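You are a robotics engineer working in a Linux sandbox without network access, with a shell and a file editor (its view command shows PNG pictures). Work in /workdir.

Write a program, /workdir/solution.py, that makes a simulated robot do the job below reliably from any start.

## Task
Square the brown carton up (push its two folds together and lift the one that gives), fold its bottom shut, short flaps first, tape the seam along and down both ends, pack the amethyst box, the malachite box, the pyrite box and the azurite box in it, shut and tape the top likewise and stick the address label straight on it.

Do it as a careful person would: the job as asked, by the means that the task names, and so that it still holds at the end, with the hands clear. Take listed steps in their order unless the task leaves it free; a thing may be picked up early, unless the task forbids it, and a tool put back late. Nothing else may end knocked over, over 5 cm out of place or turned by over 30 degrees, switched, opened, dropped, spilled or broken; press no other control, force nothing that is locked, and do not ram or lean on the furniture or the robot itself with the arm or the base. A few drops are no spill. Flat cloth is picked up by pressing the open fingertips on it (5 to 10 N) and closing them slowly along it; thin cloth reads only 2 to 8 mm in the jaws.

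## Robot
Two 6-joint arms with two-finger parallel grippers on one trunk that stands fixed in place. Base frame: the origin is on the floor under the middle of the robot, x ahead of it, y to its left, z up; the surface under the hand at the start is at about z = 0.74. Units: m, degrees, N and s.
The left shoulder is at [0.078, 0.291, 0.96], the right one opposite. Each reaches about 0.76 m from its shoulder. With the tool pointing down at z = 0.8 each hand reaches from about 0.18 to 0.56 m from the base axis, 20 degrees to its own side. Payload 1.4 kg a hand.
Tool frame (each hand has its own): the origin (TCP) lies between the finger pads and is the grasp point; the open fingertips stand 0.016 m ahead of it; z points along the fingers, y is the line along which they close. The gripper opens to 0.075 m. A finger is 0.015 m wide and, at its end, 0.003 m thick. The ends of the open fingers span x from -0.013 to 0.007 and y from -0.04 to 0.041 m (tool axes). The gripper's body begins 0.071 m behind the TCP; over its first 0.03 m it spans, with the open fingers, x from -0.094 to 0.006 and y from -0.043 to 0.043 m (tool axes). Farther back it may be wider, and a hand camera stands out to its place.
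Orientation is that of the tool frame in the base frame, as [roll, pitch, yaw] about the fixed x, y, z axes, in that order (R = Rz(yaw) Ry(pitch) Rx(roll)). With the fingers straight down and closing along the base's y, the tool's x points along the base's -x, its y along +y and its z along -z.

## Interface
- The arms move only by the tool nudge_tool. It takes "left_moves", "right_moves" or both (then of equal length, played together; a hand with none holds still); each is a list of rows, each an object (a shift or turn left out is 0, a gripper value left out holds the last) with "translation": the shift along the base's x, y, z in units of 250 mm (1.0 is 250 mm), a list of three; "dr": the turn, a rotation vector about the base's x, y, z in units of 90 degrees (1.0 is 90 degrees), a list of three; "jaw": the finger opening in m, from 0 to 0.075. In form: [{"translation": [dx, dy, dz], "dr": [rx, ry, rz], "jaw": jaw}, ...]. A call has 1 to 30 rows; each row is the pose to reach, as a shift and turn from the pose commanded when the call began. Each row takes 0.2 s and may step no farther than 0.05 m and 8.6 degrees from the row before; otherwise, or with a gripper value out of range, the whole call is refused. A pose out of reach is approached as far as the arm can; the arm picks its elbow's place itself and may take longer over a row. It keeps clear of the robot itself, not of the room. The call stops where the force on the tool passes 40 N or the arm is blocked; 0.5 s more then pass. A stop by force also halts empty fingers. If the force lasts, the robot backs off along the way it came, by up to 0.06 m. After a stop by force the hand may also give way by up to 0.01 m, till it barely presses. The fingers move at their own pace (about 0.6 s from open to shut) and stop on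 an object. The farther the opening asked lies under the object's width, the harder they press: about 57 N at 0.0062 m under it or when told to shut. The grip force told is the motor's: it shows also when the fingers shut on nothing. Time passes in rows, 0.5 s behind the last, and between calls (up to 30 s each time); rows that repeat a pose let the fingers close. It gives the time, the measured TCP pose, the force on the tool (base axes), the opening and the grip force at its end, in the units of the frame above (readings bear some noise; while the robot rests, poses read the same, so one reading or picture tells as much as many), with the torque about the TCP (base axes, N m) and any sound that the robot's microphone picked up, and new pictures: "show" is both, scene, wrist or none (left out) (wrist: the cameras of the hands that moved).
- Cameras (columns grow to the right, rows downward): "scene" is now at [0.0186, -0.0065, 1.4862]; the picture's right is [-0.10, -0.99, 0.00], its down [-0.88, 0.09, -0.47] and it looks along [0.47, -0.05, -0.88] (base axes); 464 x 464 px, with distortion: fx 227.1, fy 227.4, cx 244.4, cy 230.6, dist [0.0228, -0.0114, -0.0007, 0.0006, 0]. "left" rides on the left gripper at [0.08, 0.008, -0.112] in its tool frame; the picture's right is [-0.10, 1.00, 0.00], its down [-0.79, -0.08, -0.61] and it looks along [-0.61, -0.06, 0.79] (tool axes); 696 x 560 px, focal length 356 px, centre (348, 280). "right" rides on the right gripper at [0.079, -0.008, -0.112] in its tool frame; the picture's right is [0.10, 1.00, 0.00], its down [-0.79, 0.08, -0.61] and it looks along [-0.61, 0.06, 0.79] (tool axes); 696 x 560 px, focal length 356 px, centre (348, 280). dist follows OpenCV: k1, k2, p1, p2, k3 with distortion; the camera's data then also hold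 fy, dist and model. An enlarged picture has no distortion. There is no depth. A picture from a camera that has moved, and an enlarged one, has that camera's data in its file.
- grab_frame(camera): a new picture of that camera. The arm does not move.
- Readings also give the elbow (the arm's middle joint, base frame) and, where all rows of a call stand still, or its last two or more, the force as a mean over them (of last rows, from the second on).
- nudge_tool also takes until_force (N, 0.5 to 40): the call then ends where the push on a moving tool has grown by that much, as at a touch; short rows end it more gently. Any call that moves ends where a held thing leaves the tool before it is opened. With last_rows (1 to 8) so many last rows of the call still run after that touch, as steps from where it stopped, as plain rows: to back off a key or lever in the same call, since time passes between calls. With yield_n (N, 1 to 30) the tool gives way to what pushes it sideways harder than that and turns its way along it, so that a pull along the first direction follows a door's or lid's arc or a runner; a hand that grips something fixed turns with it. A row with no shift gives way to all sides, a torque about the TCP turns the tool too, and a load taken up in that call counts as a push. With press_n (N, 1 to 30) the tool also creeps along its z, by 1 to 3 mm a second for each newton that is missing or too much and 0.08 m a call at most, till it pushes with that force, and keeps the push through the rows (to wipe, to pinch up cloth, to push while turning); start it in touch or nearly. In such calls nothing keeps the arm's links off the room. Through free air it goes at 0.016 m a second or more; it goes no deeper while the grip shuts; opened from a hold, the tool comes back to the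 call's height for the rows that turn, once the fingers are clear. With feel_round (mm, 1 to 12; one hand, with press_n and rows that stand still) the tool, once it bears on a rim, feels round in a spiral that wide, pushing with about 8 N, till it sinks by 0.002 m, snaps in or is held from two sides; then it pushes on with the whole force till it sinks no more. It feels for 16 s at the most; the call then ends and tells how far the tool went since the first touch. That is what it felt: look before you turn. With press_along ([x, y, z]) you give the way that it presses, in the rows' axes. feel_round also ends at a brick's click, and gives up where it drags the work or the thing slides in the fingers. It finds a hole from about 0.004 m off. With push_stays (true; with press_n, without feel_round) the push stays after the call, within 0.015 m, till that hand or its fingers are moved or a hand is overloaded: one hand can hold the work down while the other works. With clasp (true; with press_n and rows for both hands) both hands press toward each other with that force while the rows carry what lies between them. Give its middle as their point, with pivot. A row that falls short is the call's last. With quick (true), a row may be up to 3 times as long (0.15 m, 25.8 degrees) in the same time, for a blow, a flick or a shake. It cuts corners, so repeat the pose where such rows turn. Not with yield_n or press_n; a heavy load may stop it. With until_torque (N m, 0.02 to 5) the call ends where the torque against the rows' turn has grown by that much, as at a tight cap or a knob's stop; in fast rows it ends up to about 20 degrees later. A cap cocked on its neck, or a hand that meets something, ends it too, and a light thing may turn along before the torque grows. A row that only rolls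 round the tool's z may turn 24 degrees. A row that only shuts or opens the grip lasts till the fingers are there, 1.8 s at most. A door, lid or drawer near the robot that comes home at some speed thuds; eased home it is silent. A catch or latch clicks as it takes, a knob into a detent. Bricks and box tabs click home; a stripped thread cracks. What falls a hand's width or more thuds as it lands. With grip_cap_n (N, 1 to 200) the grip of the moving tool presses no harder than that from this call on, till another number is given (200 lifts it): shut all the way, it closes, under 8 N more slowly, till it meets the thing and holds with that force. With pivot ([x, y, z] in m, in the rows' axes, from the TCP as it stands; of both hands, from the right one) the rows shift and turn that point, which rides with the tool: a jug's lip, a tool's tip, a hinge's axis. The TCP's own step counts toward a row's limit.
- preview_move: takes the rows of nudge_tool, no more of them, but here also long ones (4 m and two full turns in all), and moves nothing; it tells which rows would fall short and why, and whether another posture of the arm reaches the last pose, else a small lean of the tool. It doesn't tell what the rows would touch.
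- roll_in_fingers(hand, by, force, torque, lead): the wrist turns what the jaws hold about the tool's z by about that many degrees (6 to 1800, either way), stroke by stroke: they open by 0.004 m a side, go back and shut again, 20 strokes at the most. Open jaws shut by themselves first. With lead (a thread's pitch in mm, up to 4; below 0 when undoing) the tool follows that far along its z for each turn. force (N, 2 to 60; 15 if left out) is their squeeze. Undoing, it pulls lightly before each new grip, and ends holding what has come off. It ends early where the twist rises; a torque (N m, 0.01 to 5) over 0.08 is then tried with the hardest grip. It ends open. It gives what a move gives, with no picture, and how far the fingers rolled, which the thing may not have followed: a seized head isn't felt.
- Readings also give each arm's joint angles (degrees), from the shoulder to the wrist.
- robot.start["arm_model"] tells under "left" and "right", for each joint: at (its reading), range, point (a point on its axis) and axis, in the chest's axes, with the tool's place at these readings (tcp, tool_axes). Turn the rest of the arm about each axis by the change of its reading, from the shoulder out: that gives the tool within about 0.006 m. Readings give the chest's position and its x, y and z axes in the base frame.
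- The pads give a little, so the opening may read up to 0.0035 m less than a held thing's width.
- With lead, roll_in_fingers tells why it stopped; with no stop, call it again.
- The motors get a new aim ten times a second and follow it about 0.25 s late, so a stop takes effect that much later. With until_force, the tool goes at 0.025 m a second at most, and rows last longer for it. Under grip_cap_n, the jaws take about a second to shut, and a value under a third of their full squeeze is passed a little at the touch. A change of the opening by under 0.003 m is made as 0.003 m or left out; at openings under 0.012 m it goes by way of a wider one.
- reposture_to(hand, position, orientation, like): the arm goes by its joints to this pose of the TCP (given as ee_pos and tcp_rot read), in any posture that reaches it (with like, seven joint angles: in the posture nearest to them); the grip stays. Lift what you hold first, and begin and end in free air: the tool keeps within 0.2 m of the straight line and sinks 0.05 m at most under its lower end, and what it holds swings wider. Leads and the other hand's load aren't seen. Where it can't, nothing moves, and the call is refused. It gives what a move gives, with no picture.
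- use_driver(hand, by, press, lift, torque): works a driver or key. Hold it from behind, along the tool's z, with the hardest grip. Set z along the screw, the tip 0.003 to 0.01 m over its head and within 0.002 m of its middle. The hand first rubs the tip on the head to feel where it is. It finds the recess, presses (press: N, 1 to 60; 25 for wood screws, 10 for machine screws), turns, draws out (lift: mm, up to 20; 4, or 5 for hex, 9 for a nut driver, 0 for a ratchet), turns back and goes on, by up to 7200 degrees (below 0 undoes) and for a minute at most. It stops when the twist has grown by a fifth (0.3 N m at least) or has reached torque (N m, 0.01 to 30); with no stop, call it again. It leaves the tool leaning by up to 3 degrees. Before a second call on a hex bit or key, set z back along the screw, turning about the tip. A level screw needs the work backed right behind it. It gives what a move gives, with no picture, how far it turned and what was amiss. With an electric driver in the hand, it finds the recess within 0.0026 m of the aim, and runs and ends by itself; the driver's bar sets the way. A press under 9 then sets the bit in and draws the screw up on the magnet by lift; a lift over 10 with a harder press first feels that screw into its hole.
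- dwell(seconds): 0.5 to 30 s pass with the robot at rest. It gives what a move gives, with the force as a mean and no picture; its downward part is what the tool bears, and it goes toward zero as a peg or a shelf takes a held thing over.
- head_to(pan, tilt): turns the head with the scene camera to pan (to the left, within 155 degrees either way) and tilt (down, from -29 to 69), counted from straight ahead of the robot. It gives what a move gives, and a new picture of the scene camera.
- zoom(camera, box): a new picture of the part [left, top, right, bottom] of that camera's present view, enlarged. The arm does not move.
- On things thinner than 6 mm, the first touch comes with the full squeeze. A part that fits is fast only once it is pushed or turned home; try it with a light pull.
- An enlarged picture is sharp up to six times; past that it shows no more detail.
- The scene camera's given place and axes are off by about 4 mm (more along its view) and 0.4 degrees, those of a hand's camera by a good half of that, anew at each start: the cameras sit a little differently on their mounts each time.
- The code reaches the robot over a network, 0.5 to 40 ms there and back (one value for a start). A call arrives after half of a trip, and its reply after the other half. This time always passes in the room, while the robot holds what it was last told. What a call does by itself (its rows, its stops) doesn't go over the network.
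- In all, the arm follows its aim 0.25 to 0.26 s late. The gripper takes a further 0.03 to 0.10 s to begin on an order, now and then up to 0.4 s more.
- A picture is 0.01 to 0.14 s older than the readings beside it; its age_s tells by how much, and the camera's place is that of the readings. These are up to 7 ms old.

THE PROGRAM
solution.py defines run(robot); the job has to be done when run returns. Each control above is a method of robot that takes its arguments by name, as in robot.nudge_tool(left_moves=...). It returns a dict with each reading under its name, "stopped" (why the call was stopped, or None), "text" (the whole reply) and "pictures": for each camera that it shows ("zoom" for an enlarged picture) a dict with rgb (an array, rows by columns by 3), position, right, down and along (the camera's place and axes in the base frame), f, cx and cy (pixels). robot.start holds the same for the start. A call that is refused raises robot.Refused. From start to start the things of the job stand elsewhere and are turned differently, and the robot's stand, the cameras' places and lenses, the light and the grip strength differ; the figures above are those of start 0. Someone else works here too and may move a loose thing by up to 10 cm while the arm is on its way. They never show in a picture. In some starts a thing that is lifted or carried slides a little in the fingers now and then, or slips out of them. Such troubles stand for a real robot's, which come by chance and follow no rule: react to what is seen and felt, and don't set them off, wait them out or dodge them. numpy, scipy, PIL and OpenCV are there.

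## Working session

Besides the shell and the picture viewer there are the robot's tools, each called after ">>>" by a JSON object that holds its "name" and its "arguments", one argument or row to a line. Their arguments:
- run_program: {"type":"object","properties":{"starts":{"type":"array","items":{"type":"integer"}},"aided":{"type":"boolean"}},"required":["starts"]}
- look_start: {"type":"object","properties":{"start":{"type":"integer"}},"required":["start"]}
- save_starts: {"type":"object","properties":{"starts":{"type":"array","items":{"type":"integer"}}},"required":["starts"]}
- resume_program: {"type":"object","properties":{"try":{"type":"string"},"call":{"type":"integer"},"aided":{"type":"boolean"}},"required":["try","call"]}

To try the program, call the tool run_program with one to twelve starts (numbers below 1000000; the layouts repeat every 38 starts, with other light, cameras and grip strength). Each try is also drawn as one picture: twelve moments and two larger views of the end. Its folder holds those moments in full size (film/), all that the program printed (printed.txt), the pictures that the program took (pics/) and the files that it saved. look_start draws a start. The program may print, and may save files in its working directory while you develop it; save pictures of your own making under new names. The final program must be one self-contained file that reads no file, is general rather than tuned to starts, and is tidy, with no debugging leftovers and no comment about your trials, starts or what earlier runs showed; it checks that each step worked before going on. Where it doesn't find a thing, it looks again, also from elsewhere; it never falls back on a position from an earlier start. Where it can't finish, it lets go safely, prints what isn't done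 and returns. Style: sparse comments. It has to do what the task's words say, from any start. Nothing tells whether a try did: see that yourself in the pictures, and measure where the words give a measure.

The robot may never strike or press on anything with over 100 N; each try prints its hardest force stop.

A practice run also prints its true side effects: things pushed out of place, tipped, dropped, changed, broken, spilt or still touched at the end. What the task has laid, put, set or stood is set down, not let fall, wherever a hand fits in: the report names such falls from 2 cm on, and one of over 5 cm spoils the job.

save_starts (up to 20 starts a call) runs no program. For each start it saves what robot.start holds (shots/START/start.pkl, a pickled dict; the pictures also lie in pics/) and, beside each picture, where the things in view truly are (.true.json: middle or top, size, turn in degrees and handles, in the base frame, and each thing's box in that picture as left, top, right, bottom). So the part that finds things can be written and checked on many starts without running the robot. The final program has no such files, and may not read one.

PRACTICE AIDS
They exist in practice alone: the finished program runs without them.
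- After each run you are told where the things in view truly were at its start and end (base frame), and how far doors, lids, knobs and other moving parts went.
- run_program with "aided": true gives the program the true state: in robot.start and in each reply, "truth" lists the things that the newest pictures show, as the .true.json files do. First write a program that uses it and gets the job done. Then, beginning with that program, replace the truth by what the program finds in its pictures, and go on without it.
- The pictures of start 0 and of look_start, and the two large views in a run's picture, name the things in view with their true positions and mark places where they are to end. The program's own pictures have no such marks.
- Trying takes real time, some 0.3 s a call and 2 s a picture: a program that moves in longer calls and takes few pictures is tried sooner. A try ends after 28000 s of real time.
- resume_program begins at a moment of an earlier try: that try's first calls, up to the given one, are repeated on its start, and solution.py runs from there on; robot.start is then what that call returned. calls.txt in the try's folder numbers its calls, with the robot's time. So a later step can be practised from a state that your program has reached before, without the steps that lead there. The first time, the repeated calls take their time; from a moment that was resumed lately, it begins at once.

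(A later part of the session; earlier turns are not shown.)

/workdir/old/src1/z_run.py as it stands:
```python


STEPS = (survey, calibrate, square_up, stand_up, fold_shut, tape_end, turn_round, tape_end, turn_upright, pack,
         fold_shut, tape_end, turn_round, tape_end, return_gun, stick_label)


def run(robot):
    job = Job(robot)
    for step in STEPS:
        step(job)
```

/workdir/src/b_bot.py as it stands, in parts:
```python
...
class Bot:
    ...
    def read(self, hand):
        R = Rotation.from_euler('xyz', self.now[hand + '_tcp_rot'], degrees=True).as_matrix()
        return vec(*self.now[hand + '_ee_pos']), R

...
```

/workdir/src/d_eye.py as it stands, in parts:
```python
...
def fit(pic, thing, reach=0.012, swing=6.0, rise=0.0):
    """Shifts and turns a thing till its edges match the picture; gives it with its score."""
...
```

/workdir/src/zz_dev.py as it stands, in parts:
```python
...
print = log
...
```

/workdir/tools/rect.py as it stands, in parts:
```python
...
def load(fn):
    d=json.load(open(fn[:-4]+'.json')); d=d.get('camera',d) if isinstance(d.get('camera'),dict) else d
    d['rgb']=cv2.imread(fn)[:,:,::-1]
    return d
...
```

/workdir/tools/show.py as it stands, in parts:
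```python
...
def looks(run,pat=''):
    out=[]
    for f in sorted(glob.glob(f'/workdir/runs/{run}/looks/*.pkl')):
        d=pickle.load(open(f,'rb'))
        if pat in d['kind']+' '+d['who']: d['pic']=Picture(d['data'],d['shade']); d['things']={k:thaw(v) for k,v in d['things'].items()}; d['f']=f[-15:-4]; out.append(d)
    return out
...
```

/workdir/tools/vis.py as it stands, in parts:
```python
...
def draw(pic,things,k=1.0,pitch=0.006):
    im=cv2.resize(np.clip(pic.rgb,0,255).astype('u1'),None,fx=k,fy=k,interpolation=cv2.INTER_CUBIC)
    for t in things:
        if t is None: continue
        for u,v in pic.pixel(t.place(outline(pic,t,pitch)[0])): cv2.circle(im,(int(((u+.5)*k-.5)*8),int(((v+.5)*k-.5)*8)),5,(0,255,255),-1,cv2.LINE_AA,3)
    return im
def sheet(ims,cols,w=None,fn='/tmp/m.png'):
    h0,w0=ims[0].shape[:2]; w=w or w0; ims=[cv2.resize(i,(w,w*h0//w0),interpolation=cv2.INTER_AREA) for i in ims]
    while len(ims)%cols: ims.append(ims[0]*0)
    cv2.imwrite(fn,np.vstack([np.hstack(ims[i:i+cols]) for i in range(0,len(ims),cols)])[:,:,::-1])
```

View /workdir/runs/095_start30/film.png

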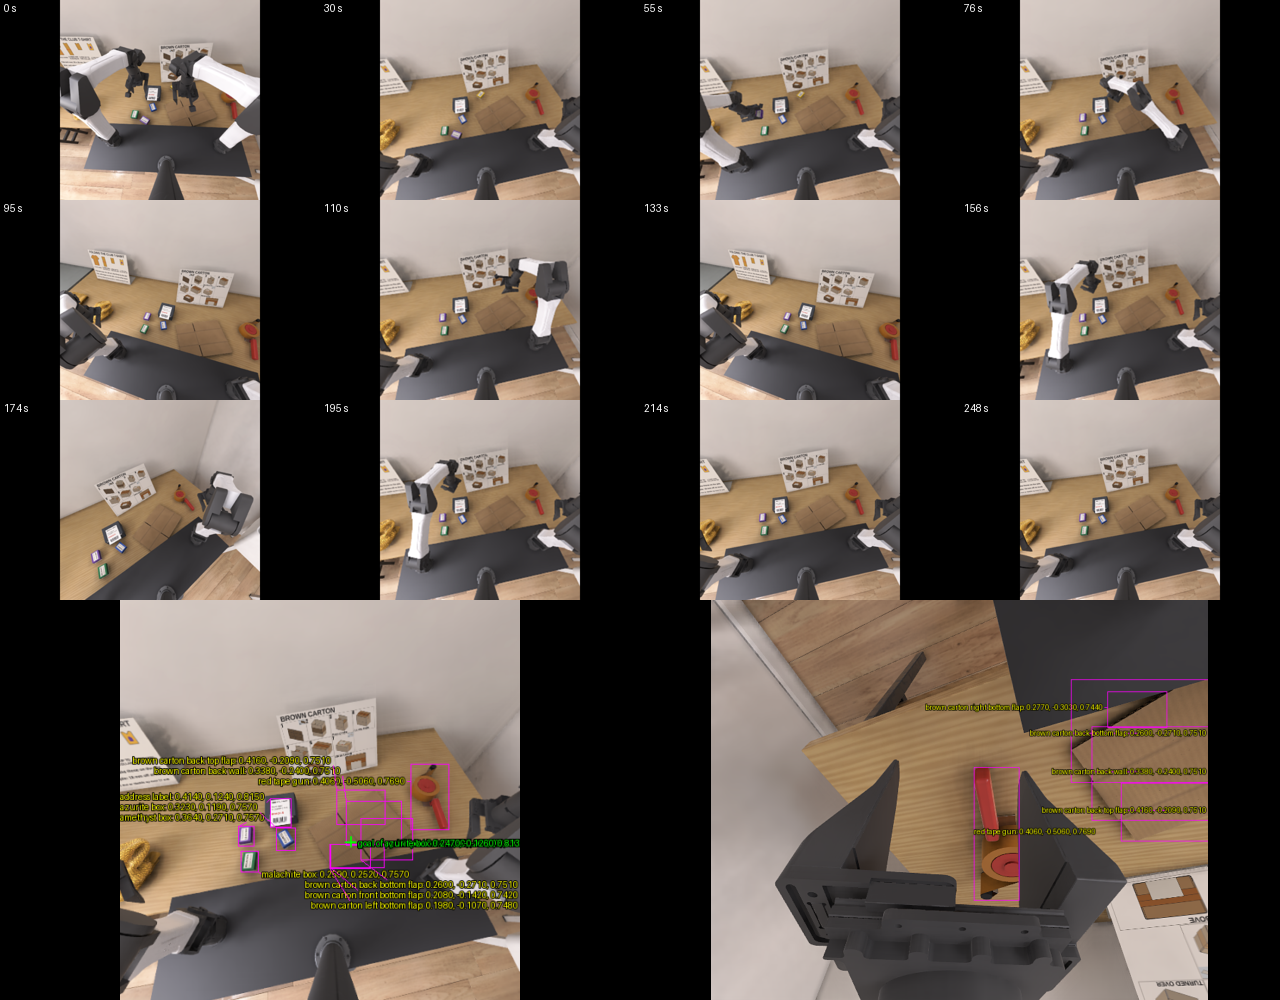

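```bash
cd /workdir && cat tools/show.py tools/vis.py | head -80; ls runs/095_start30/looks | head -40; ls runs/095_start30/film; grep -n "" runs/095_start30/calls.txt | sed -n 45,62p | cut -c1-260
```

```text
# show.py RUN pattern [indices...] : saved looks with the believed things drawn in
import sys
exec(open('/workdir/tools/vis.py').read())
def thaw(o): return globals()[o[1]](**{k:v for k,v in o[2].items() if k not in('swing','front')}) if o else None
def looks(run,pat=''):
    out=[]
    for f in sorted(glob.glob(f'/workdir/runs/{run}/looks/*.pkl')):
        d=pickle.load(open(f,'rb'))
        if pat in d['kind']+' '+d['who']: d['pic']=Picture(d['data'],d['shade']); d['things']={k:thaw(v) for k,v in d['things'].items()}; d['f']=f[-15:-4]; out.append(d)
    return out
if __name__=='__main__' and len(sys.argv)>1:
    ls=looks(sys.argv[1],sys.argv[2]); print(len(ls)); ls=[ls[int(i)] for i in sys.argv[3:]] or ls
    print([(d['f'],d['who'][:14]) for d in ls])
    ims=[cv2.resize(draw(d['pic'],[] if os.environ.get('P') else d['things'].values()),(560,500)) for d in ls] if (os:=__import__('os')) else 0
    sheet(ims,min(3,len(ims)),int(os.environ.get('W',460)))
import glob,pickle,time,sys,json
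exec(''.join(open(f).read() for f in sorted(glob.glob('/workdir/src/[a-x]*.py'))))
np.set_printoptions(precision=4,suppress=True,linewidth=200)
def draw(pic,things,k=1.0,pitch=0.006):
    im=cv2.resize(np.clip(pic.rgb,0,255).astype('u1'),None,fx=k,fy=k,interpolation=cv2.INTER_CUBIC)
    for t in things:
        if t is None: continue
        for u,v in pic.pixel(t.place(outline(pic,t,pitch)[0])): cv2.circle(im,(int(((u+.5)*k-.5)*8),int(((v+.5)*k-.5)*8)),5,(0,255,255),-1,cv2.LINE_AA,3)
    return im
def sheet(ims,cols,w=None,fn='/tmp/m.png'):
    h0,w0=ims[0].shape[:2]; w=w or w0; ims=[cv2.resize(i,(w,w*h0//w0),interpolation=cv2.INTER_AREA) for i in ims]
    while len(ims)%cols: ims.append(ims[0]*0)
    cv2.imwrite(fn,np.vstack([np.hstack(ims[i:i+cols]) for i in range(0,len(ims),cols)])[:,:,::-1])
00005.3_000.pkl
00005.3_001.pkl
00005.3_002.pkl
00005.3_003.pkl
00005.3_004.pkl
00005.3_005.pkl
00005.3_006.pkl
00005.3_007.pkl
00013.2_008.pkl
00014.1_009.pkl
00030.4_010.pkl
00035.9_011.pkl
00039.4_012.pkl
00062.7_013.pkl
00071.3_014.pkl
00092.9_015.pkl
00092.9_016.pkl
00092.9_017.pkl
00094.6_018.pkl
00094.6_019.pkl
00094.6_020.pkl
00094.6_021.pkl
00096.3_022.pkl
00096.3_023.pkl
00096.3_024.pkl
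00096.3_025.pkl
00103.2_026.pkl
00110.4_027.pkl
00118.1_028.pkl
00131.0_029.pkl
00131.0_030.pkl
00131.0_031.pkl
00132.7_032.pkl
00132.7_033.pkl
00132.7_034.pkl
00132.7_035.pkl
00134.3_036.pkl
00134.3_037.pkl
00134.3_038.pkl
00134.3_039.pkl
00_0s.png
01_30s.png
02_55s.png
03_76s.png
04_95s.png
05_110s.png
06_133s.png
07_156s.png
08_174s.png
09_195s.png
10_214s.png
11_248s.png
45:45 78.6 s nudge_tool
46:46 79.3 s nudge_tool
47:47 80.8 s nudge_tool
48:48 82.2 s nudge_tool
49:49 83.1 s nudge_tool
50:50 84.6 s nudge_tool
51:51 85.9 s nudge_tool
52:52 91.5 s nudge_tool
53:53 92.2 s nudge_tool
54:54 92.9 s nudge_tool
55:55 92.9 s zoom
56:56 93.0 s zoom
57:57 93.0 s zoom
58:58 94.6 s head_to
59:59 94.6 s zoom
60:60 94.7 s zoom
61:61 94.7 s zoom
62:62 94.7 s zoom
```

```bash
cd /workdir && cat src/c_things.py src/a_shape.py
```

```text
# ------------------------------------------------------------------ things

LENGTH, WIDTH, WALL, FLAP, CARD = 0.213, 0.143, 0.096, 0.07, 0.004
BOX = vec(0.062, 0.046, 0.034)
LABEL, LABEL_Z = vec(0.114, 0.076, 0.001), 0.815
GUN_Z = 0.769
ROLL, ROLLER, HANDLE = vec(0.037, 0.0075, 0), vec(0.142, -0.051, 0), vec(-0.093, -0.017, 0)
ROLLER_RADIUS = 0.0115
NEAR, RIGHT, FAR, LEFT = range(4)
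UNFOLDED, TUCKED, AJAR, SHUT = (0, 0, 0, 0), (0, 98, 0, 98), (45, 98, 45, 98), (90, 90, 90, 90)


@dataclass(frozen=True, eq=False)
class Thing:
    """Something that lies on the table; parts() are cuboids about its middle, x along its yaw."""
    centre: np.ndarray
    yaw: float

    @property
    def ahead(self):
        return heading(self.yaw)

    @property
    def right(self):
        return heading(self.yaw - 90)

    def place(self, local):
        return self.centre + np.asarray(local) @ rot(UP, self.yaw).T

    def blocks(self):
        return [(self.place(c), half, rot(UP, self.yaw) @ R) for c, half, R in self.bulk()]

    def bulk(self):
        return self.parts()

    def marks(self):
        return []

    def differs(self, other, shift, turn):
        return apart(self.centre, other.centre) > shift or abs(wrap(self.yaw - other.yaw)) > turn


def rectangle(x, y, z):
    corners = [vec(x, y, z), vec(-x, y, z), vec(-x, -y, z), vec(x, -y, z)]
    return list(zip(corners, corners[1:] + corners[:1]))


def circle(centre, radius):
    points = [centre + heading(a) * radius for a in range(0, 361, 15)]
    return list(zip(points, points[1:]))


class Box(Thing):
    def parts(self):
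        return [block(UP * (TABLE + BOX[2] / 2), BOX, 0)]

    def marks(self):
        return rectangle(0.026, 0.0145, TABLE + BOX[2])


class Label(Thing):
    """The label on its feeder; it overhangs at its back end."""

    def parts(self):
        return [block(UP * LABEL_Z, LABEL, 0)]

    def bulk(self):
        return self.parts() + [block((0.026, 0, TABLE + 0.0375), (0.118, 0.12, 0.075), 0)]


class Gun(Thing):
    def parts(self):
        return [block(HANDLE + UP * GUN_Z, (0.12, 0.022, 0.026), 0)]

    def marks(self):
        return circle(ROLL + UP * 0.794, 0.055) + circle(ROLL + UP * 0.795, 0.036)

    def bulk(self):
        roll = [block(ROLL + UP * GUN_Z, (0.112, 0.047, 0.058), a) for a in (0, 45, 90, 135)]
        return self.parts() + roll + [block((0.125, -0.025, GUN_Z), (0.08, 0.08, 0.058), 0)]


@dataclass(frozen=True, eq=False)
class Carton(Thing):
    """Flat or lying, its open ends point along its yaw; standing, its long walls face that way.

    turned: its bottom is the far or lower end. skew: how far it is out of square. flaps: the angles of the upper ones.
    """
    stance: str = 'flat'
    turned: bool = False
    skew: float = 0.0
    flaps: tuple = UNFOLDED

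    @property
    def hinge(self):
        return {'bottom up': 0.907, 'upright': 0.839}[self.stance]

    @property
    def is_open(self):
        return self.stance == 'upright' and self.flaps == UNFOLDED

    @property
    def middle(self):
        return level(self.centre, TABLE + (CARD + WIDTH * cos(self.skew)) / 2 if self.stance == 'lying' else self.hinge - 0.0485)

    def at(self, right=0.0, ahead=0.0, up=0.0):
        """A point counted from the middle between the hinges of the upper long flaps."""
        return self.place((ahead, -right, self.hinge + up))

    def parts(self):
        if self.stance == 'flat':
            return [block(UP * (TABLE + 0.0055), (WALL + 2 * FLAP, 0.353, 0.011), 0)]
        axis, across = (EX, -UP) if self.stance == 'lying' else (UP, EX)
        across = (across * cos(self.skew) + EY * sin(self.skew)) * WIDTH / 2
        corners = [UP * self.middle[2] + across * a + EY * b * LENGTH / 2 for a, b in ((-1, 1), (-1, -1), (1, -1), (1, 1))]
        return tube(corners, axis, self.flaps, SHUT if self.stance == 'upright' else UNFOLDED)

    def marks(self):
        if self.stance != 'flat':
            return []
        y, z = -0.035 if self.turned else 0.035, TABLE + 0.011
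        return [(vec(x * 0.05, y + d, z), vec(x * 0.114, y + d, z)) for x in (1, -1) for d in (0.003, -0.003)]

    def bulk(self):
        corners = np.array([c + R @ (half * s) for c, half, R in self.parts() for s in CORNERS])
        low, high = corners.min(axis=0), corners.max(axis=0)
        return [block((low + high) / 2, high - low, 0)]


CORNERS = np.array(list(itertools.product((1.0, -1.0), repeat=3)))


def tube(corners, axis, upper, lower):
    """The four walls between these corners, each followed by its two flaps at the given angles."""
    parts = []
    for k in range(4):
        p, q = corners[k], corners[(k + 1) % 4]
        along, middle, half = unit(q - p), (p + q) / 2, np.linalg.norm(q - p) / 2
        inward = np.cross(axis, along)
        inward = inward * np.sign(inward @ (np.mean(corners, axis=0) - middle))
        reach = 0.0485 if k % 2 == 0 else 0.0445
        parts.append((middle, vec(half, CARD / 2, WALL / 2), np.column_stack([along, inward, axis])))
        for out, angle in ((axis, upper[k]), (-axis, lower[k])):
            way = out * cos(angle) + inward * sin(angle)
            parts.append((middle + out * reach + way * FLAP / 2, vec(half - 0.003, CARD / 2, FLAP / 2),
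                          np.column_stack([along, np.cross(way, along), way])))
    return parts


# --------------------------------------------------------------- clearance

@functools.lru_cache(maxsize=64)
def hand_balls(opening):
    """Balls (x, y, z, radius) in tool axes that fill the gripper and its camera."""
    balls = [(0.08, 0, -0.112, 0.022), (0.045, 0, -0.122, 0.01), (0.01, 0, -0.135, 0.01),
             (-0.044, 0, -0.105, 0.032), (-0.044, 0, -0.14, 0.032), (-0.044, 0, -0.17, 0.034),
             (-0.08, 0, -0.092, 0.016)]
    for s in (-1, 1):
        y = opening / 2
        balls += [(-0.003, s * (y + 0.002), 0.01, 0.006), (-0.006, s * (y + 0.004), -0.006, 0.009),
                  (-0.006, s * (y + 0.009), -0.028, 0.011), (-0.024, s * (y + 0.009), -0.032, 0.011),
                  (-0.008, s * (y + 0.022), -0.053, 0.014), (-0.034, s * (y + 0.02), -0.056, 0.015),
                  (-0.06, s * (y + 0.02), -0.064, 0.014),
                  (-0.008, s * 0.034, -0.08, 0.013), (-0.044, s * 0.034, -0.08, 0.013), (-0.08, s * 0.034, -0.08, 0.013)]
    return np.array(balls)


def arm_balls(hand, p, R, opening, load=()):
    """Middles and radii of balls that fill the hand with its load, the wrist and the forearm."""
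    _, elbow, wrist, centre = links(hand, joints(hand, p, R)[0])[:4]
    across = unit(np.cross(UP, centre - vec(0.06, 0.3 * SIDE[hand], 0)))
    front = np.cross(unit(centre - wrist), across)
    balls = np.vstack([hand_balls(opening), *load])
    more = [centre + front * 0.055, wrist + front * 0.04] + [wrist + (elbow - wrist) * t for t in np.linspace(0, 1, 7)]
    return np.vstack([p + balls[:, :3] @ R.T, more]), np.r_[balls[:, 3], [0.043] * len(more)]


def room(hand, pose):
    """How far a pose keeps from the joints' ends (degrees) and from the robot's platform and shoulder (mm)."""
    p, R, opening = (*pose, None)[:3]
    q, spare = joints(hand, p, R)
    if spare < -10 or min(p[0], p[0] - 0.2 * R[0, 2]) > 0.3:
        return spare
    pitch, out = q[1:4].sum(), heading(-SIDE[hand] * q[0])
    wrist = p - R @ vec(TOOL_X, 0, TOOL_Z) + 0.055 * (UP * sin(pitch) - out * cos(pitch))
    balls = hand_balls(0.04 if opening is None else opening)
    (x, y, z), radii = np.vstack([p + balls[:, :3] @ R.T, wrist]).T, np.append(balls[:, 3], 0.043)
    platform = np.maximum(x - 0.168, z - 0.854) - radii
    shoulder = np.maximum(np.hypot(x - 0.06, y - 0.3 * SIDE[hand]) - 0.063, z - 0.985) - radii
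    return min(spare, 1000 * platform.min(), 1000 * shoulder.min())


def least_room(*goals):
    return min(room(hand, pose) for goal in goals for hand, pose in goal.items())


def block(centre, size, yaw):
    return np.asarray(centre, float), np.asarray(size, float) / 2, rot(UP, yaw)


def gap(middles, radii, blocks):
    """Least distance of the balls from the blocks; below 0 where they overlap."""
    least = np.inf
    for centre, half, R in blocks:
        d = np.abs((middles - centre) @ R) - half
        d = np.linalg.norm(np.maximum(d, 0), axis=1) + np.minimum(d.max(axis=1), 0)
        least = min(least, (d - radii).min())
    return least
```

```bash
cd /workdir && cat > /tmp/v.py <<'E'
import sys; sys.argv=sys.argv[:1]
exec(open('/workdir/tools/show.py').read())
ls=[d for d in looks('095_start30') if d['f'].startswith('00071.3')]
d=ls[0]; print([ (t['name'],t.get('centre'),t.get('yaw'),t.get('size')) for t in d['now']['truth'] if 'pyr' in t['name'] or 'card' in t['name'] or 'sheet' in t['name']])
print(set(t['name'] for t in d['now']['truth']))
b=d['things']['pyrite']; print(b)
seen,sc=fit(d['pic'],b,0.022,12,0.012); print(seen,sc)
a=draw(d['pic'],[seen]); f=cv2.imread('/workdir/runs/095_start30/film/03_76s.png')[:,:,::-1]
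h,w=f.shape[:2]; print(f.shape)
f=cv2.resize(f[int(h*.15):int(h*.65),int(w*.25):int(w*.87)],(a.shape[1],a.shape[0]),interpolation=cv2.INTER_CUBIC)
sheet([a,f],2,696)
E
python3 /tmp/v.py; sed -n 29,36p runs/095_start30/moves.txt | cut -c1-120
```

```text
[('pyrite box', [0.528, -0.053, 0.757], 135.0, [0.062, 0.046, 0.034])]
{'brown carton', 'malachite box', 'address label', 'brown carton inside', 'brown carton right top flap', 'brown carton back wall', 'brown carton left wall', 'brown carton front top flap', 'brown carton left top flap', 'azurite box', 'brown carton back top flap', 'pyrite box', 'amethyst box', 'brown carton left bottom flap', 'carton leaflet', 'label feeder'}
Box(centre=array([ 0.5306, -0.0575,  0.    ]), yaw=np.float64(-44.55603665576295))
Box(centre=array([ 0.5237, -0.0549, -0.0074]), yaw=np.float64(-47.37403407814806)) 0.8325154930407089
(400, 640, 3)
79 grip<take_box<clear_boxes<come r[536 -53 745] e[0 0 0] w46  C[312 -175 746] y-68 t0 W2 B?/?/0/? T0/-0/0/0 
79 draw_back<try_to<let_go_safely l[138 473 933] e[-1 -1 -2] w75  C[312 -175 746] y-68 t0 W2 B?/?/0/? T0/-0/0/0 
81 draw_back<try_to<let_go_safely l[134 467 984] e[-1 -0 -0] w75  C[312 -175 746] y-68 t0 W2 B?/?/0/? T0/-0/0/0 
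82 draw_back<try_to<let_go_safely l[135 468 1023] e[-0 -0 -1] w75  C[312 -175 746] y-68 t0 W2 B?/?/0/? T0/-0/0/0 
83 draw_back<try_to<let_go_safely r[534 -53 745] e[-2 1 -5] w46  C[312 -175 746] y-68 t0 W2 B?/?/0/? T0/-0/0/0 
85 draw_back<try_to<let_go_safely r[522 -48 784] e[-4 -3 -14] w46  C[312 -175 746] y-68 t0 W2 B0/?/?/? T0/-0/0/0 
86 draw_back<try_to<let_go_safely r[524 -47 826] e[-2 -2 -12] w46  C[312 -175 746] y-68 t0 W2 B0/?/?/? T0/-0/0/0 
92 travel<travel<park<try_to<let_ l[141 477 931] e[-1 2 1] w75 r[145 -492 926] e[-0 1 -5] w46  C[312 -175 746] y-68 t0 W
```

View /tmp/m.png

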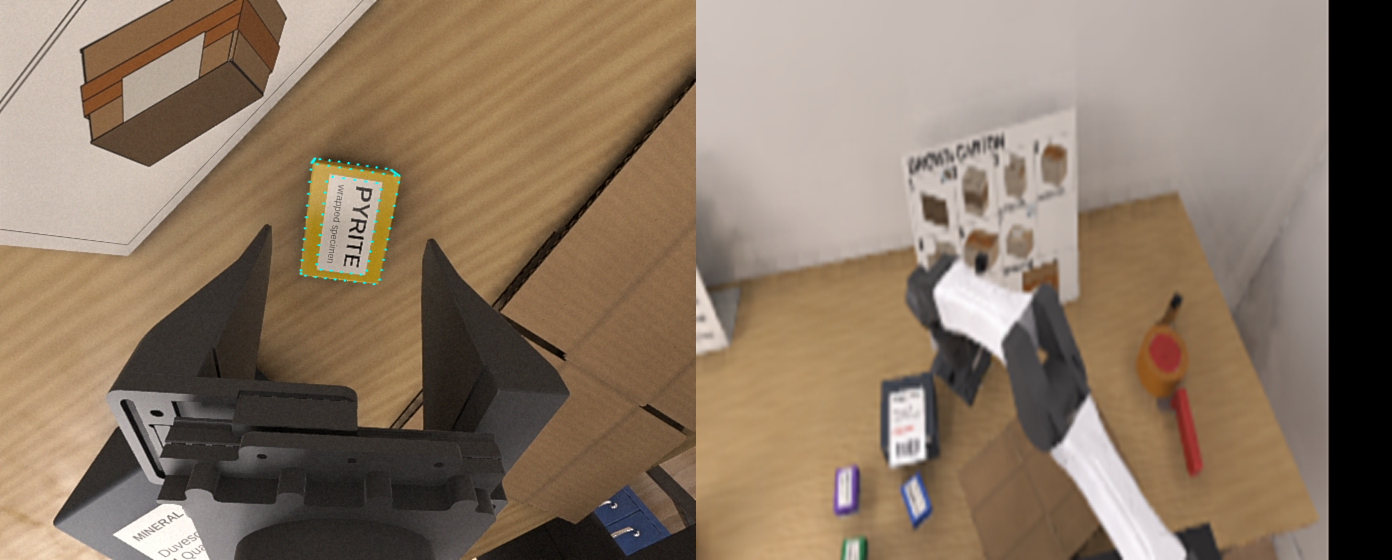

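```bash
cd /workdir && cat > /tmp/v.py <<'E'
import json,glob,numpy as np
names={}
for s in range(38):
    T={}
    for f in glob.glob(f'shots/{s}/pics/*.true.json')+glob.glob(f'shots/{s}/*.true.json'):
        j=json.load(open(f)); j=j if isinstance(j,list) else j.get('things',j)
        for t in j: T[t['name']]=t
    o=[n for n in T if not n.startswith('brown') and 'box' not in n and n not in('address label','label feeder','red tape gun')]
    if s==30: print({n:T[n] for n in o})
    L=T.get('carton leaflet')
    far=max((T[n]['centre'][0],n[:3],T[n]['centre'][1]) for n in T if n.endswith(' box') and 'centre' in T[n])
    print(s,L and (L.get('centre'),L.get('yaw'),L.get('size')),far,[n for n in o if n!='carton leaflet'])
E
python3 /tmp/v.py; cat src/z_run.py
```

```text
0 None (0.509, 'azu', 0.182) []
1 None (0.474, 'mal', 0.156) []
2 None (0.57, 'mal', 0.215) []
3 None (0.511, 'azu', 0.119) []
4 None (0.577, 'pyr', 0.111) []
5 None (0.466, 'pyr', 0.047) []
6 None (0.32, 'azu', 0.24) []
7 None (0.625, 'pyr', -0.034) []
8 None (0.522, 'pyr', 0.074) []
9 None (0.424, 'azu', 0.197) []
10 None (0.537, 'azu', 0.23) []
11 None (0.407, 'azu', 0.113) []
12 None (0.588, 'mal', 0.248) []
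13 None (0.416, 'pyr', 0.174) []
14 None (0.476, 'mal', 0.095) []
15 None (0.48, 'pyr', 0.015) []
16 None (0.418, 'pyr', 0.138) []
17 None (0.402, 'pyr', 0.34) []
18 None (0.597, 'pyr', -0.036) []
19 None (0.364, 'azu', 0.157) []
20 None (0.581, 'pyr', 0.089) []
21 None (0.446, 'pyr', 0.063) []
22 None (0.667, 'pyr', -0.058) []
23 None (0.37, 'ame', 0.408) []
24 None (0.358, 'pyr', 0.106) []
25 None (0.48, 'mal', 0.277) []
26 None (0.462, 'azu', 0.255) []
27 None (0.615, 'mal', 0.052) []
28 None (0.442, 'azu', 0.3) []
29 None (0.521, 'pyr', -0.126) []
{}
30 None (0.528, 'pyr', -0.053) []
31 None (0.609, 'azu', 0.328) []
32 None (0.612, 'azu', 0.225) []
33 None (0.655, 'ame', 0.055) []
34 None (0.497, 'azu', 0.212) []
35 None (0.461, 'azu', 0.387) []
36 None (0.498, 'azu', 0.336) []
37 None (0.6, 'pyr', 0.045) []


# --------------------------------------------------------------------- run

def try_to(action, *arguments):
    try:
        action(*arguments)
    except Trouble as trouble:
        print(trouble)


def draw_back(job, hand):
    """Takes the push off a hand and brings it clear of the work; it keeps a load."""
    bot = job.bot
    has_gun = hand == 'right' and job.gun_grip is not None
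    p, R = bot.read(hand)
    p = p + UP * (0.035 if has_gun else 0.005)
    bot.go({hand: (p, R, None)}, step=0.01)
    if not bot.load[hand] and 0.001 < bot.width(hand) < 0.02 and (hand, job.label_state) != ('left', 'held'):
        bot.grip(hand, 0.03)
    for way in (UP * 0.06,) if has_gun else (R[:, 2] * -0.05, UP * 0.04):
        if p[2] < 1.0 and room(hand, (p + way, R)) > 2:
            p = p + way
            bot.go({hand: (p, R, None)}, step=0.012)


def let_go_safely(job):
    """Sets down what the hands still hold, and parks them."""
    bot = job.bot
    for hand in HANDS:
        if bot.width(hand) < 0.012:
            bot.load[hand] = ()
    if not bot.load['right']:
        job.gun_grip = None
    for hand in HANDS:
        try_to(draw_back, job, hand)
    for hand in HANDS:
        if hand == 'right' and job.gun_grip is not None:
            try_to(put_gun, job, gun_stand(job))
        elif bot.load[hand]:
            try_to(put_box, job, *job.held_box)
    try_to(job.park)
    try_to(bot.settle, *(hand for hand in HANDS if not bot.load[hand]))


def recover(job):
    let_go_safely(job)
    if job.spot is not None:
        if job.carton.stance != 'flat' or job.others:
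            job.recognise()
        job.look_round()


SHUTTING = (('fold the short flaps', fold_short_flaps), ('fold the long flaps', fold_long_flaps), ('tape one end', tape_end),
            ('turn the carton round', turn_round), ('tape the other end', tape_end))
STEPS = (('find the things', survey), ('find the fingertips', calibrate), ('square the carton up', square_up),
         ('stand it bottom up', stand_up), *((f'{what} (bottom)', step) for what, step in SHUTTING),
         ('turn it upright', turn_upright), ('pack the boxes', pack), *((f'{what} (top)', step) for what, step in SHUTTING),
         ('stick the label on', stick_label), ('put the tape gun back', return_gun))


def carry_out(job, what, step):
    for job.attempt in range(5):
        try:
            if job.attempt:
                recover(job)
            step(job)
            return True
        except Trouble as trouble:
            print(f'{what}: {trouble}')
    return False


def run(robot):
    job = Job(robot)
    for done, (what, step) in enumerate(STEPS):
        if not carry_out(job, what, step):
            let_go_safely(job)
            if job.gun is not None and job.gun_home is not None and step is not return_gun:
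                try_to(return_gun, job)
                let_go_safely(job)
            print('Not done: ' + '; '.join(what for what, _ in STEPS[done:]))
            return
    print('All done.')
```

View /workdir/runs/095_start29/film.png

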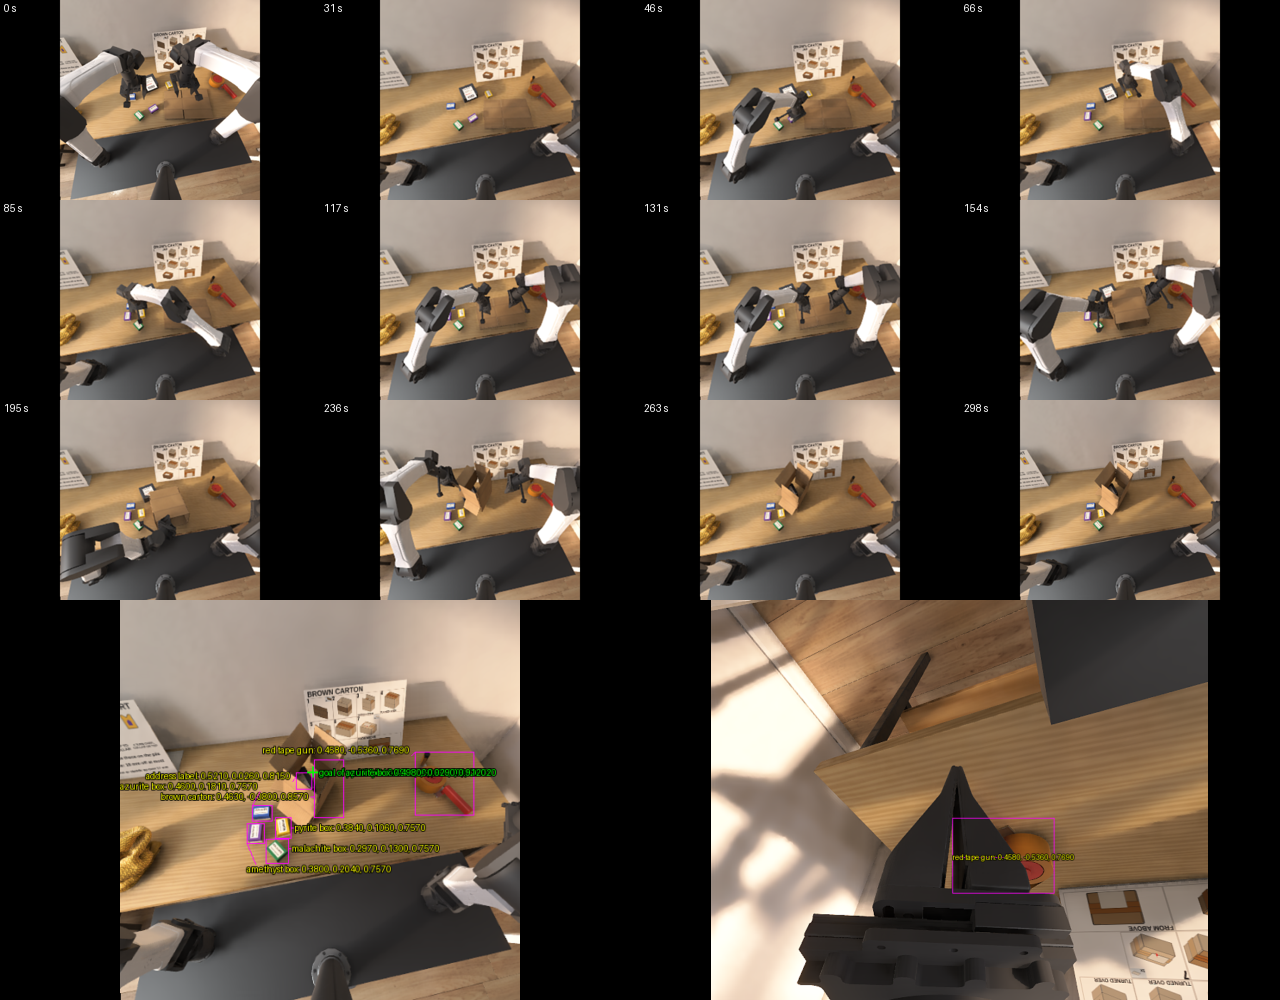

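```bash
cd /workdir && cat > /tmp/v.py <<'E'
import sys,glob,pickle,re,collections,numpy as np
seen={}
for r in sorted(glob.glob('runs/09*_start*'))+sorted(glob.glob('runs/08*_start*')):
    s=int(r.split('start')[1])
    if s in seen: continue
    for f in sorted(glob.glob(r+'/looks/*.pkl'))[:6]:
        d=pickle.load(open(f,'rb')); T={t['name']:t for t in d['now'].get('truth') or []}
        if 'carton leaflet' in T:
            seen[s]=T['carton leaflet']; print(s,{k:v for k,v in T['carton leaflet'].items() if k not in('name','box','boxes')},[n for n in T if not n.startswith('brown') and ' box' not in n and n not in('address label','label feeder','red tape gun','carton leaflet')]); break
big=collections.defaultdict(list)
for r in glob.glob('runs/09[0-5]_start*'):
    try: L=open(r+'/moves.txt').read().split('\n')
    except: continue
    for a,b in zip(L,L[1:]):
        if b.split(' ')[1:2] and b.split(' ')[1].startswith('settle<'):
            for m in re.finditer(r' e\[(\S+) (\S+) (\S+)\]',a):
                big[b.split(' ')[1][7:24]].append([float(x) for x in m.groups()])
for k,v in big.items():
    v=np.array(v); print(k,len(v),'xy',np.percentile(np.hypot(v[:,0],v[:,1]),[50,99,100]).round(),'z',np.percentile(v[:,2],[0,1,50,99,100]).round())
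E
python3 /tmp/v.py
```

```text
calibrate 74 xy [2. 6. 7.] z [-3. -2.  1.  4.  4.]
take_box<clear_bo 100 xy [ 3. 11. 13.] z [-28. -16.   2.  26.  30.]
try_to<let_go_saf 94 xy [  3. 245. 445.] z [-27. -22.   1.  16.  55.]
slide_flat<come_t 216 xy [ 2.  8. 44.] z [-26. -11.   1.   9.  10.]
come_to_folds<pus 224 xy [2. 6. 6.] z [-8. -8. -2.  6.  6.]
raise_up<stand_up 31 xy [3. 4. 4.] z [-5. -5. -1.  2.  2.]
hover<fold_short_ 84 xy [3. 7. 8.] z [-7. -7. -2.  2.  2.]
fold_short_flaps 74 xy [2. 5. 5.] z [-1. -0.  3.  6.  7.]
take_gun<move_gun 43 xy [3. 7. 7.] z [-3. -3.  2.  8.  8.]
hover<take_by_end 158 xy [ 2.  8. 59.] z [ -7.  -6.   0.   6. 120.]
take_by_ends<slid 8 xy [3. 5. 5.] z [-1. -1.  0.  3.  3.]
hover<raise_up<st 32 xy [2. 5. 5.] z [-2. -2.  3.  6.  6.]
hover<fold_long_f 54 xy [2. 6. 6.] z [-7. -6.  0.  4.  5.]
fold_long_flaps 70 xy [2. 6. 6.] z [-9. -8. -2.  6.  9.]
take_gun<tape_end 108 xy [3. 5. 6.] z [-7. -6.  1.  8.  9.]
stroke<tape_end 34 xy [3. 6. 6.] z [-4. -4. -2.  5.  5.]
end_is_taped<tape 52 xy [2. 5. 5.] z [-7. -7. -5. -2. -1.]
hover<turn_round 48 xy [2. 6. 6.] z [-5. -5.  2.  7.  7.]
turn_round 34 xy [2. 5. 5.] z [-3. -3.  1. 18. 25.]
take_by_ends<lay_ 14 xy [2. 3. 3.] z [-1. -1.  1.  4.  4.]
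hover<raise_up<tu 9 xy [3. 3. 3.] z [-4. -4. -2.  2.  2.]
take_by_ends<stra 134 xy [2. 6. 6.] z [-3. -2.  2.  7.  9.]
take_box<pack 76 xy [3. 7. 8.] z [-5. -4.  2. 11. 13.]
stow<pack 75 xy [3. 7. 8.] z [-17. -16.  -3.   6.  11.]
take_label<stick_ 21 xy [3. 7. 7.] z [-6. -6. -2.  4.  4.]
lay_label<stick_l 14 xy [2. 4. 4.] z [-2. -2.  3.  7.  7.]
raise_up<turn_upr 9 xy [3. 4. 4.] z [-3. -3. -2.  1.  1.]
hover<turn_round< 12 xy [3. 8. 8.] z [1. 1. 2. 7. 7.]
turn_round<DO 6 xy [1. 4. 4.] z [-1. -1.  0.  4.  4.]
stroke<tape_end<D 6 xy [3. 4. 4.] z [-4. -4. -2. -0.  0.]
stick_label<DO 1 xy [3. 3. 3.] z [2. 2. 2. 2. 2.]
calibrate<DO 12 xy [2. 3. 3.] z [-1. -1.  1.  3.  3.]
take_box<move_box 12 xy [3. 4. 4.] z [-3. -3.  2.  3.  3.]
fold_short_flaps< 10 xy [2. 4. 4.] z [2. 2. 3. 5. 5.]
fold_long_flaps<f 16 xy [2. 4. 4.] z [-5. -5. -1.  2.  2.]
take_box<pack<DO 14 xy [3. 5. 5.] z [-4. -4.  1.  4.  4.]
stow<pack<DO 16 xy [4. 6. 6.] z [-5. -5. -1.  4.  4.]
```

```bash
cd /workdir && cat > /tmp/v.py <<'E'
import sys,glob,pickle,re,collections,numpy as np
seen={}
for r in sorted(glob.glob('runs/09[35]_start*'))+sorted(glob.glob('runs/09[0124]_start*')):
    s=int(r.split('start')[1])
    if s in seen: continue
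    for f in sorted(glob.glob(r+'/looks/*.pkl'))[8:40]:
        d=pickle.load(open(f,'rb')); T={t['name']:t for t in d['now'].get('truth') or []}
        if 'carton leaflet' in T:
            seen[s]=T['carton leaflet']; print(s,{k:v for k,v in T['carton leaflet'].items() if k not in('name','box','boxes')},[n for n in T if not n.startswith('brown') and ' box' not in n and n not in('address label','label feeder','red tape gun','carton leaflet')]); break
E
python3 /tmp/v.py; grep -h -B1 "settle<take_box" runs/09[0-5]_start*/moves.txt | grep -E "e\[-?[0-9]+ -?[0-9]+ -?[1-9][0-9]\]|e\[-?[1-9][0-9] |e\[\S+ -?[1-9][0-9] " | cut -c1-80; grep -h -B1 "settle<turn_round" runs/09[0-5]_start*/moves.txt | grep -E "e\[-?[0-9]+ -?[0-9]+ -?[1-9][0-9]\]" | cut -c1-120
```

```text
10 {'centre': [0.824, -0.122, 0.873], 'size': [0.42, 0.193, 0.265], 'yaw': -95.0, 'tilt': 0, 'foot_top_z': [0.74, 1.005]} []
14 {'centre': [0.804, -0.289, 0.873], 'size': [0.42, 0.193, 0.265], 'yaw': -90.0, 'tilt': 0, 'foot_top_z': [0.74, 1.005]} []
17 {'centre': [0.669, 0.015, 0.873], 'size': [0.42, 0.193, 0.265], 'yaw': -96.0, 'tilt': 0, 'foot_top_z': [0.74, 1.005]} []
33 {'centre': [0.879, -0.14, 0.873], 'size': [0.42, 0.193, 0.265], 'yaw': -90.0, 'tilt': 0, 'foot_top_z': [0.74, 1.005]} []
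5 {'centre': [0.829, -0.309, 0.873], 'size': [0.42, 0.193, 0.265], 'yaw': -90.0, 'tilt': 0, 'foot_top_z': [0.74, 1.005]} []
7 {'centre': [0.829, -0.236, 0.873], 'size': [0.42, 0.193, 0.265], 'yaw': -88.0, 'tilt': 0, 'foot_top_z': [0.74, 1.005]} []
29 {'centre': [0.777, -0.256, 0.873], 'size': [0.42, 0.193, 0.265], 'yaw': -90.0, 'tilt': 0, 'foot_top_z': [0.74, 1.005]} []
30 {'centre': [0.704, -0.131, 0.873], 'size': [0.42, 0.193, 0.265], 'yaw': -84.0, 'tilt': 0, 'foot_top_z': [0.74, 1.005]} []
20 {'centre': [0.8, -0.043, 0.873], 'size': [0.42, 0.193, 0.265], 'yaw': -95.0, 'tilt': 0, 'foot_top_z': [0.74, 1.005]} []
4 {'centre': [0.829, -0.09, 0.873], 'size': [0.42, 0.193, 0.265], 'yaw': -90.0, 'tilt': 0, 'foot_top_z': [0.74, 1.005]} []
845 take_box<pack l[520 253 774] e[1 -2 13] w68  C[400 -75 790] y117 t90 W? B90/
846 settle<take_box<pack l[520 255 773] e[1 -0 12] w68  C[400 -75 790] y117 t90 
38 settle<take_box<clear_boxes<co l[491 9 757] e[-4 3 -10] w68  C[474 -295 746] 
723 take_box<pack l[473 41 772] e[-0 -2 10] w67  C[374 -104 790] y117 t90 W? B91
110 take_box<clear_boxes<come_to_f r[625 -18 795] e[10 5 25] w75  C[460 -134 746
111 settle<take_box<clear_boxes<co r[627 -16 794] e[11 7 24] w75  C[460 -134 746
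154 travel<travel<take_box<clear_b r[614 -44 788] e[-12 -4 -28] w75  C[460 -134 
159 take_box<clear_boxes<come_to_f r[660 -12 796] e[9 7 23] w75  C[460 -134 746]
160 settle<take_box<clear_boxes<co r[660 -12 794] e[9 6 20] w75  C[460 -134 746]
203 travel<travel<take_box<clear_b r[621 -34 801] e[-9 -5 -16] w75  C[460 -134 7
206 take_box<clear_boxes<come_to_f r[659 -17 796] e[3 -5 26] w75  C[460 -134 746
207 settle<take_box<clear_boxes<co r[665 -15 794] e[9 -4 24] w75  C[460 -134 746
72 take_box<clear_boxes<come_to_f l[479 13 761] e[-1 -2 10] w75  C[429 -217 746]
98 take_box<clear_boxes<come_to_f l[415 141 762] e[-7 3 10] w69  C[464 -178 746]
76 take_box<clear_boxes<come_to_f r[528 -55 777] e[1 3 30] w67  C[312 -175 746] 
77 settle<take_box<clear_boxes<co r[528 -55 774] e[1 3 27] w67  C[312 -175 746] 
1293 turn_round l[328 -49 825] e[-0 -1 4] w0 r[542 -34 846] e[4 2 25] w0  C[451 -42 790] y95 t90 W91 B90/?/90/90 T102/10
1294 settle<turn_round l[327 -48 820] e[-1 0 -1] w0 r[543 -32 842] e[6 5 20] w0  C[451 -42 790] y95 t90 W91 B90/?/90/90 
```

```bash
cd /workdir && cut -c1-170 runs/095_start16/log.txt | head -60; for s in 6 13 17; do echo "## $s"; cut -c1-170 runs/095_start$s/log.txt | grep -E "take|TROUBLE|cam|==" | head -14; done
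```

```text
== 0 survey t=0.0
  cam [-3 1] flat [420 -196] 22 False spot [370 -100] edge 0.2 gun [453 -529] -1
== 1 calibrate t=5.4
  offsets [-0 -8 0] [1 2 0]
== 2 square_up t=15.0
   take amethyst Grip(hand='left', turn=-90, lean=-15, side=0, depth=0.014) 0.89 [-7 -4 0]
   take malachite Grip(hand='left', turn=0, lean=0, side=0, depth=0.014) 0.81 [-5 -4 -2]
   take pyrite Grip(hand='left', turn=0, lean=15, side=0, depth=0.014) 0.79 [2 -2 -1]
  TROUBLE: there is no room to open the carton
  TROUBLE: there is no room to open the carton
  TROUBLE: there is no room to open the carton
  1007 see square_up ly[370 -132] y3 s-3 sc0.66 err[-1 -1] C[368 -130 814] y-86 t0 W? B?/-0/0/0 T?/-0/?/?
== 3 stand_up t=1007.4
  1014 see hover<raise_up<stand_up ly[370 -132] y3 s-3 sc0.62 err[-1 -1] C[368 -130 814] y-86 t0 W92 B0/-0/0/1 T0/?/?/0
  1041 see recognise<raise_up<stand_u bo[376 -99] y1 s-3 sc0.59 err[0 -0] C[373 -98 859] y-89 t90 W87 B0/-0/0/-1 T0/?/?/0
== 4 fold_short_flaps t=1041.0
  1046 see hover<fold_short_flaps bo[376 -99] y2 s-3 sc0.57 err[-0 0] C[373 -98 859] y-89 t90 W87 B0/-0/0/-1 T0/-0/?/?
FAILED p): let_go_safely(job); raise Trouble('gave up')
           ~~~~~~~~~^^^^^^^^^^^^^^^^^^^^^^^^
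  File "solution.py", line 2214, in carry_out
    step(job)
    ~~~~^^^^^
  File "solution.py", line 1492, in fold_short_flaps
    bot.go(nip(0.036, jaw, 2), hold=2, grip_cap_n=12)
    ~~~~~~^^^^^^^^^^^^^^^^^^^^^^^^^^^^^^^^^^^^^^^^^^^
  File "solution.py", line 323, in go
    self.play({h: path + path[-1:] * hold for h, path in paths.items()}, **options)
    ~~~~~~~~~^^^^^^^^^^^^^^^^^^^^^^^^^^^^^^^^^^^^^^^^^^^^^^^^^^^^^^^^^^^^^^^^^^^^^^
  File "solution.py", line 2268, in _p
    try: _play(self, paths, **o)
         ~~~~~^^^^^^^^^^^^^^^^^^
  File "solution.py", line 310, in play
    self.play({h: path[done:] for h, path in paths.items()}, slack, **options)
    ~~~~~~~~~^^^^^^^^^^^^^^^^^^^^^^^^^^^^^^^^^^^^^^^^^^^^^^^^^^^^^^^^^^^^^^^^^
TypeError: _p() takes 2 positional arguments but 3 were given

C[374 -100 859] y-89 t90 W87 B150/142/-1/-1 T0/-0/?/?
## 6
== 0 survey t=0.0
  cam [2 9] flat [324 -198] 9 False spot [360 -120] edge 0.15 gun [455 -518] -11
== 1 calibrate t=5.7
== 2 square_up t=15.6
  TROUBLE: the amethyst box cannot be reached
   take amethyst Grip(hand='left', turn=-90, lean=-15, side=0, depth=0.014) 0.69 [-11 -6 3]
   !! reach take_box<clear_boxes<come_to_folds<push_open<squ left -3 [ 50.  32. 120.  34.  77.  64.]
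   !! reach settle<take_box<clear_boxes<come_to_folds<push_o left 1 [ 50.  32. 120.  34.  77.  64.]
== 3 stand_up t=211.0
  218 see hover<take_by_ends<slide<r ly[334 -183] y4 s-5 sc0.55 err[-0 -3] C[336 -171 814] y-87 t0 W92 B0/-0/?/0 T0/-0/?/0
  267 see hover<take_by_ends<slide<s bo[370 -113] y-1 s-8 sc0.51 err[3 0] C[370 -104 859] y-92 t90 W81 B0/-0/0/1 T0/-0/?/?
== 4 fold_short_flaps t=274.4
TypeError: _p() takes 2 positional arguments but 3 were given
## 13
== 0 survey t=0.0
  cam [-6 4] flat [351 -252] -22 False spot [370 -100] edge 0.21 gun [469 -513] -8
== 1 calibrate t=5.5
== 2 square_up t=14.6
  TROUBLE: the azurite box cannot be reached
   take azurite Grip(hand='left', turn=-90, lean=0, side=0, depth=0.014) 0.81 [5 2 -2]
== 3 stand_up t=180.5
== 4 fold_short_flaps t=214.7
TypeError: _p() takes 2 positional arguments but 3 were given
## 17
== 0 survey t=0.0
  cam [-8 -5] flat [323 -53] 23 False spot [370 -70] edge 0.2 gun [393 -324] 5
== 1 calibrate t=6.6
== 2 square_up t=14.0
   take malachite Grip(hand='left', turn=0, lean=30, side=0, depth=0.014) 0.85 [6 -6 -16]
   take pyrite Grip(hand='left', turn=90, lean=0, side=0, depth=0.014) 0.75 [-7 -4 -11]
== 3 stand_up t=189.5
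  195 see hover<take_by_ends<slide<r ly[359 -62] y-11 s-3 sc0.58 err[-2 -3] C[353 -64 814] W92 B0/-0/?/0 T0/-0/?/0
  244 see hover<take_by_ends<slide<s bo[378 -73] y1 s-5 sc0.57 err[-1 -3] C[370 -75 859] y-90 t90 W86 B0/-0/0/1 T0/0/?/?
== 4 fold_short_flaps t=250.7
TypeError: _p() takes 2 positional arguments but 3 were given
```

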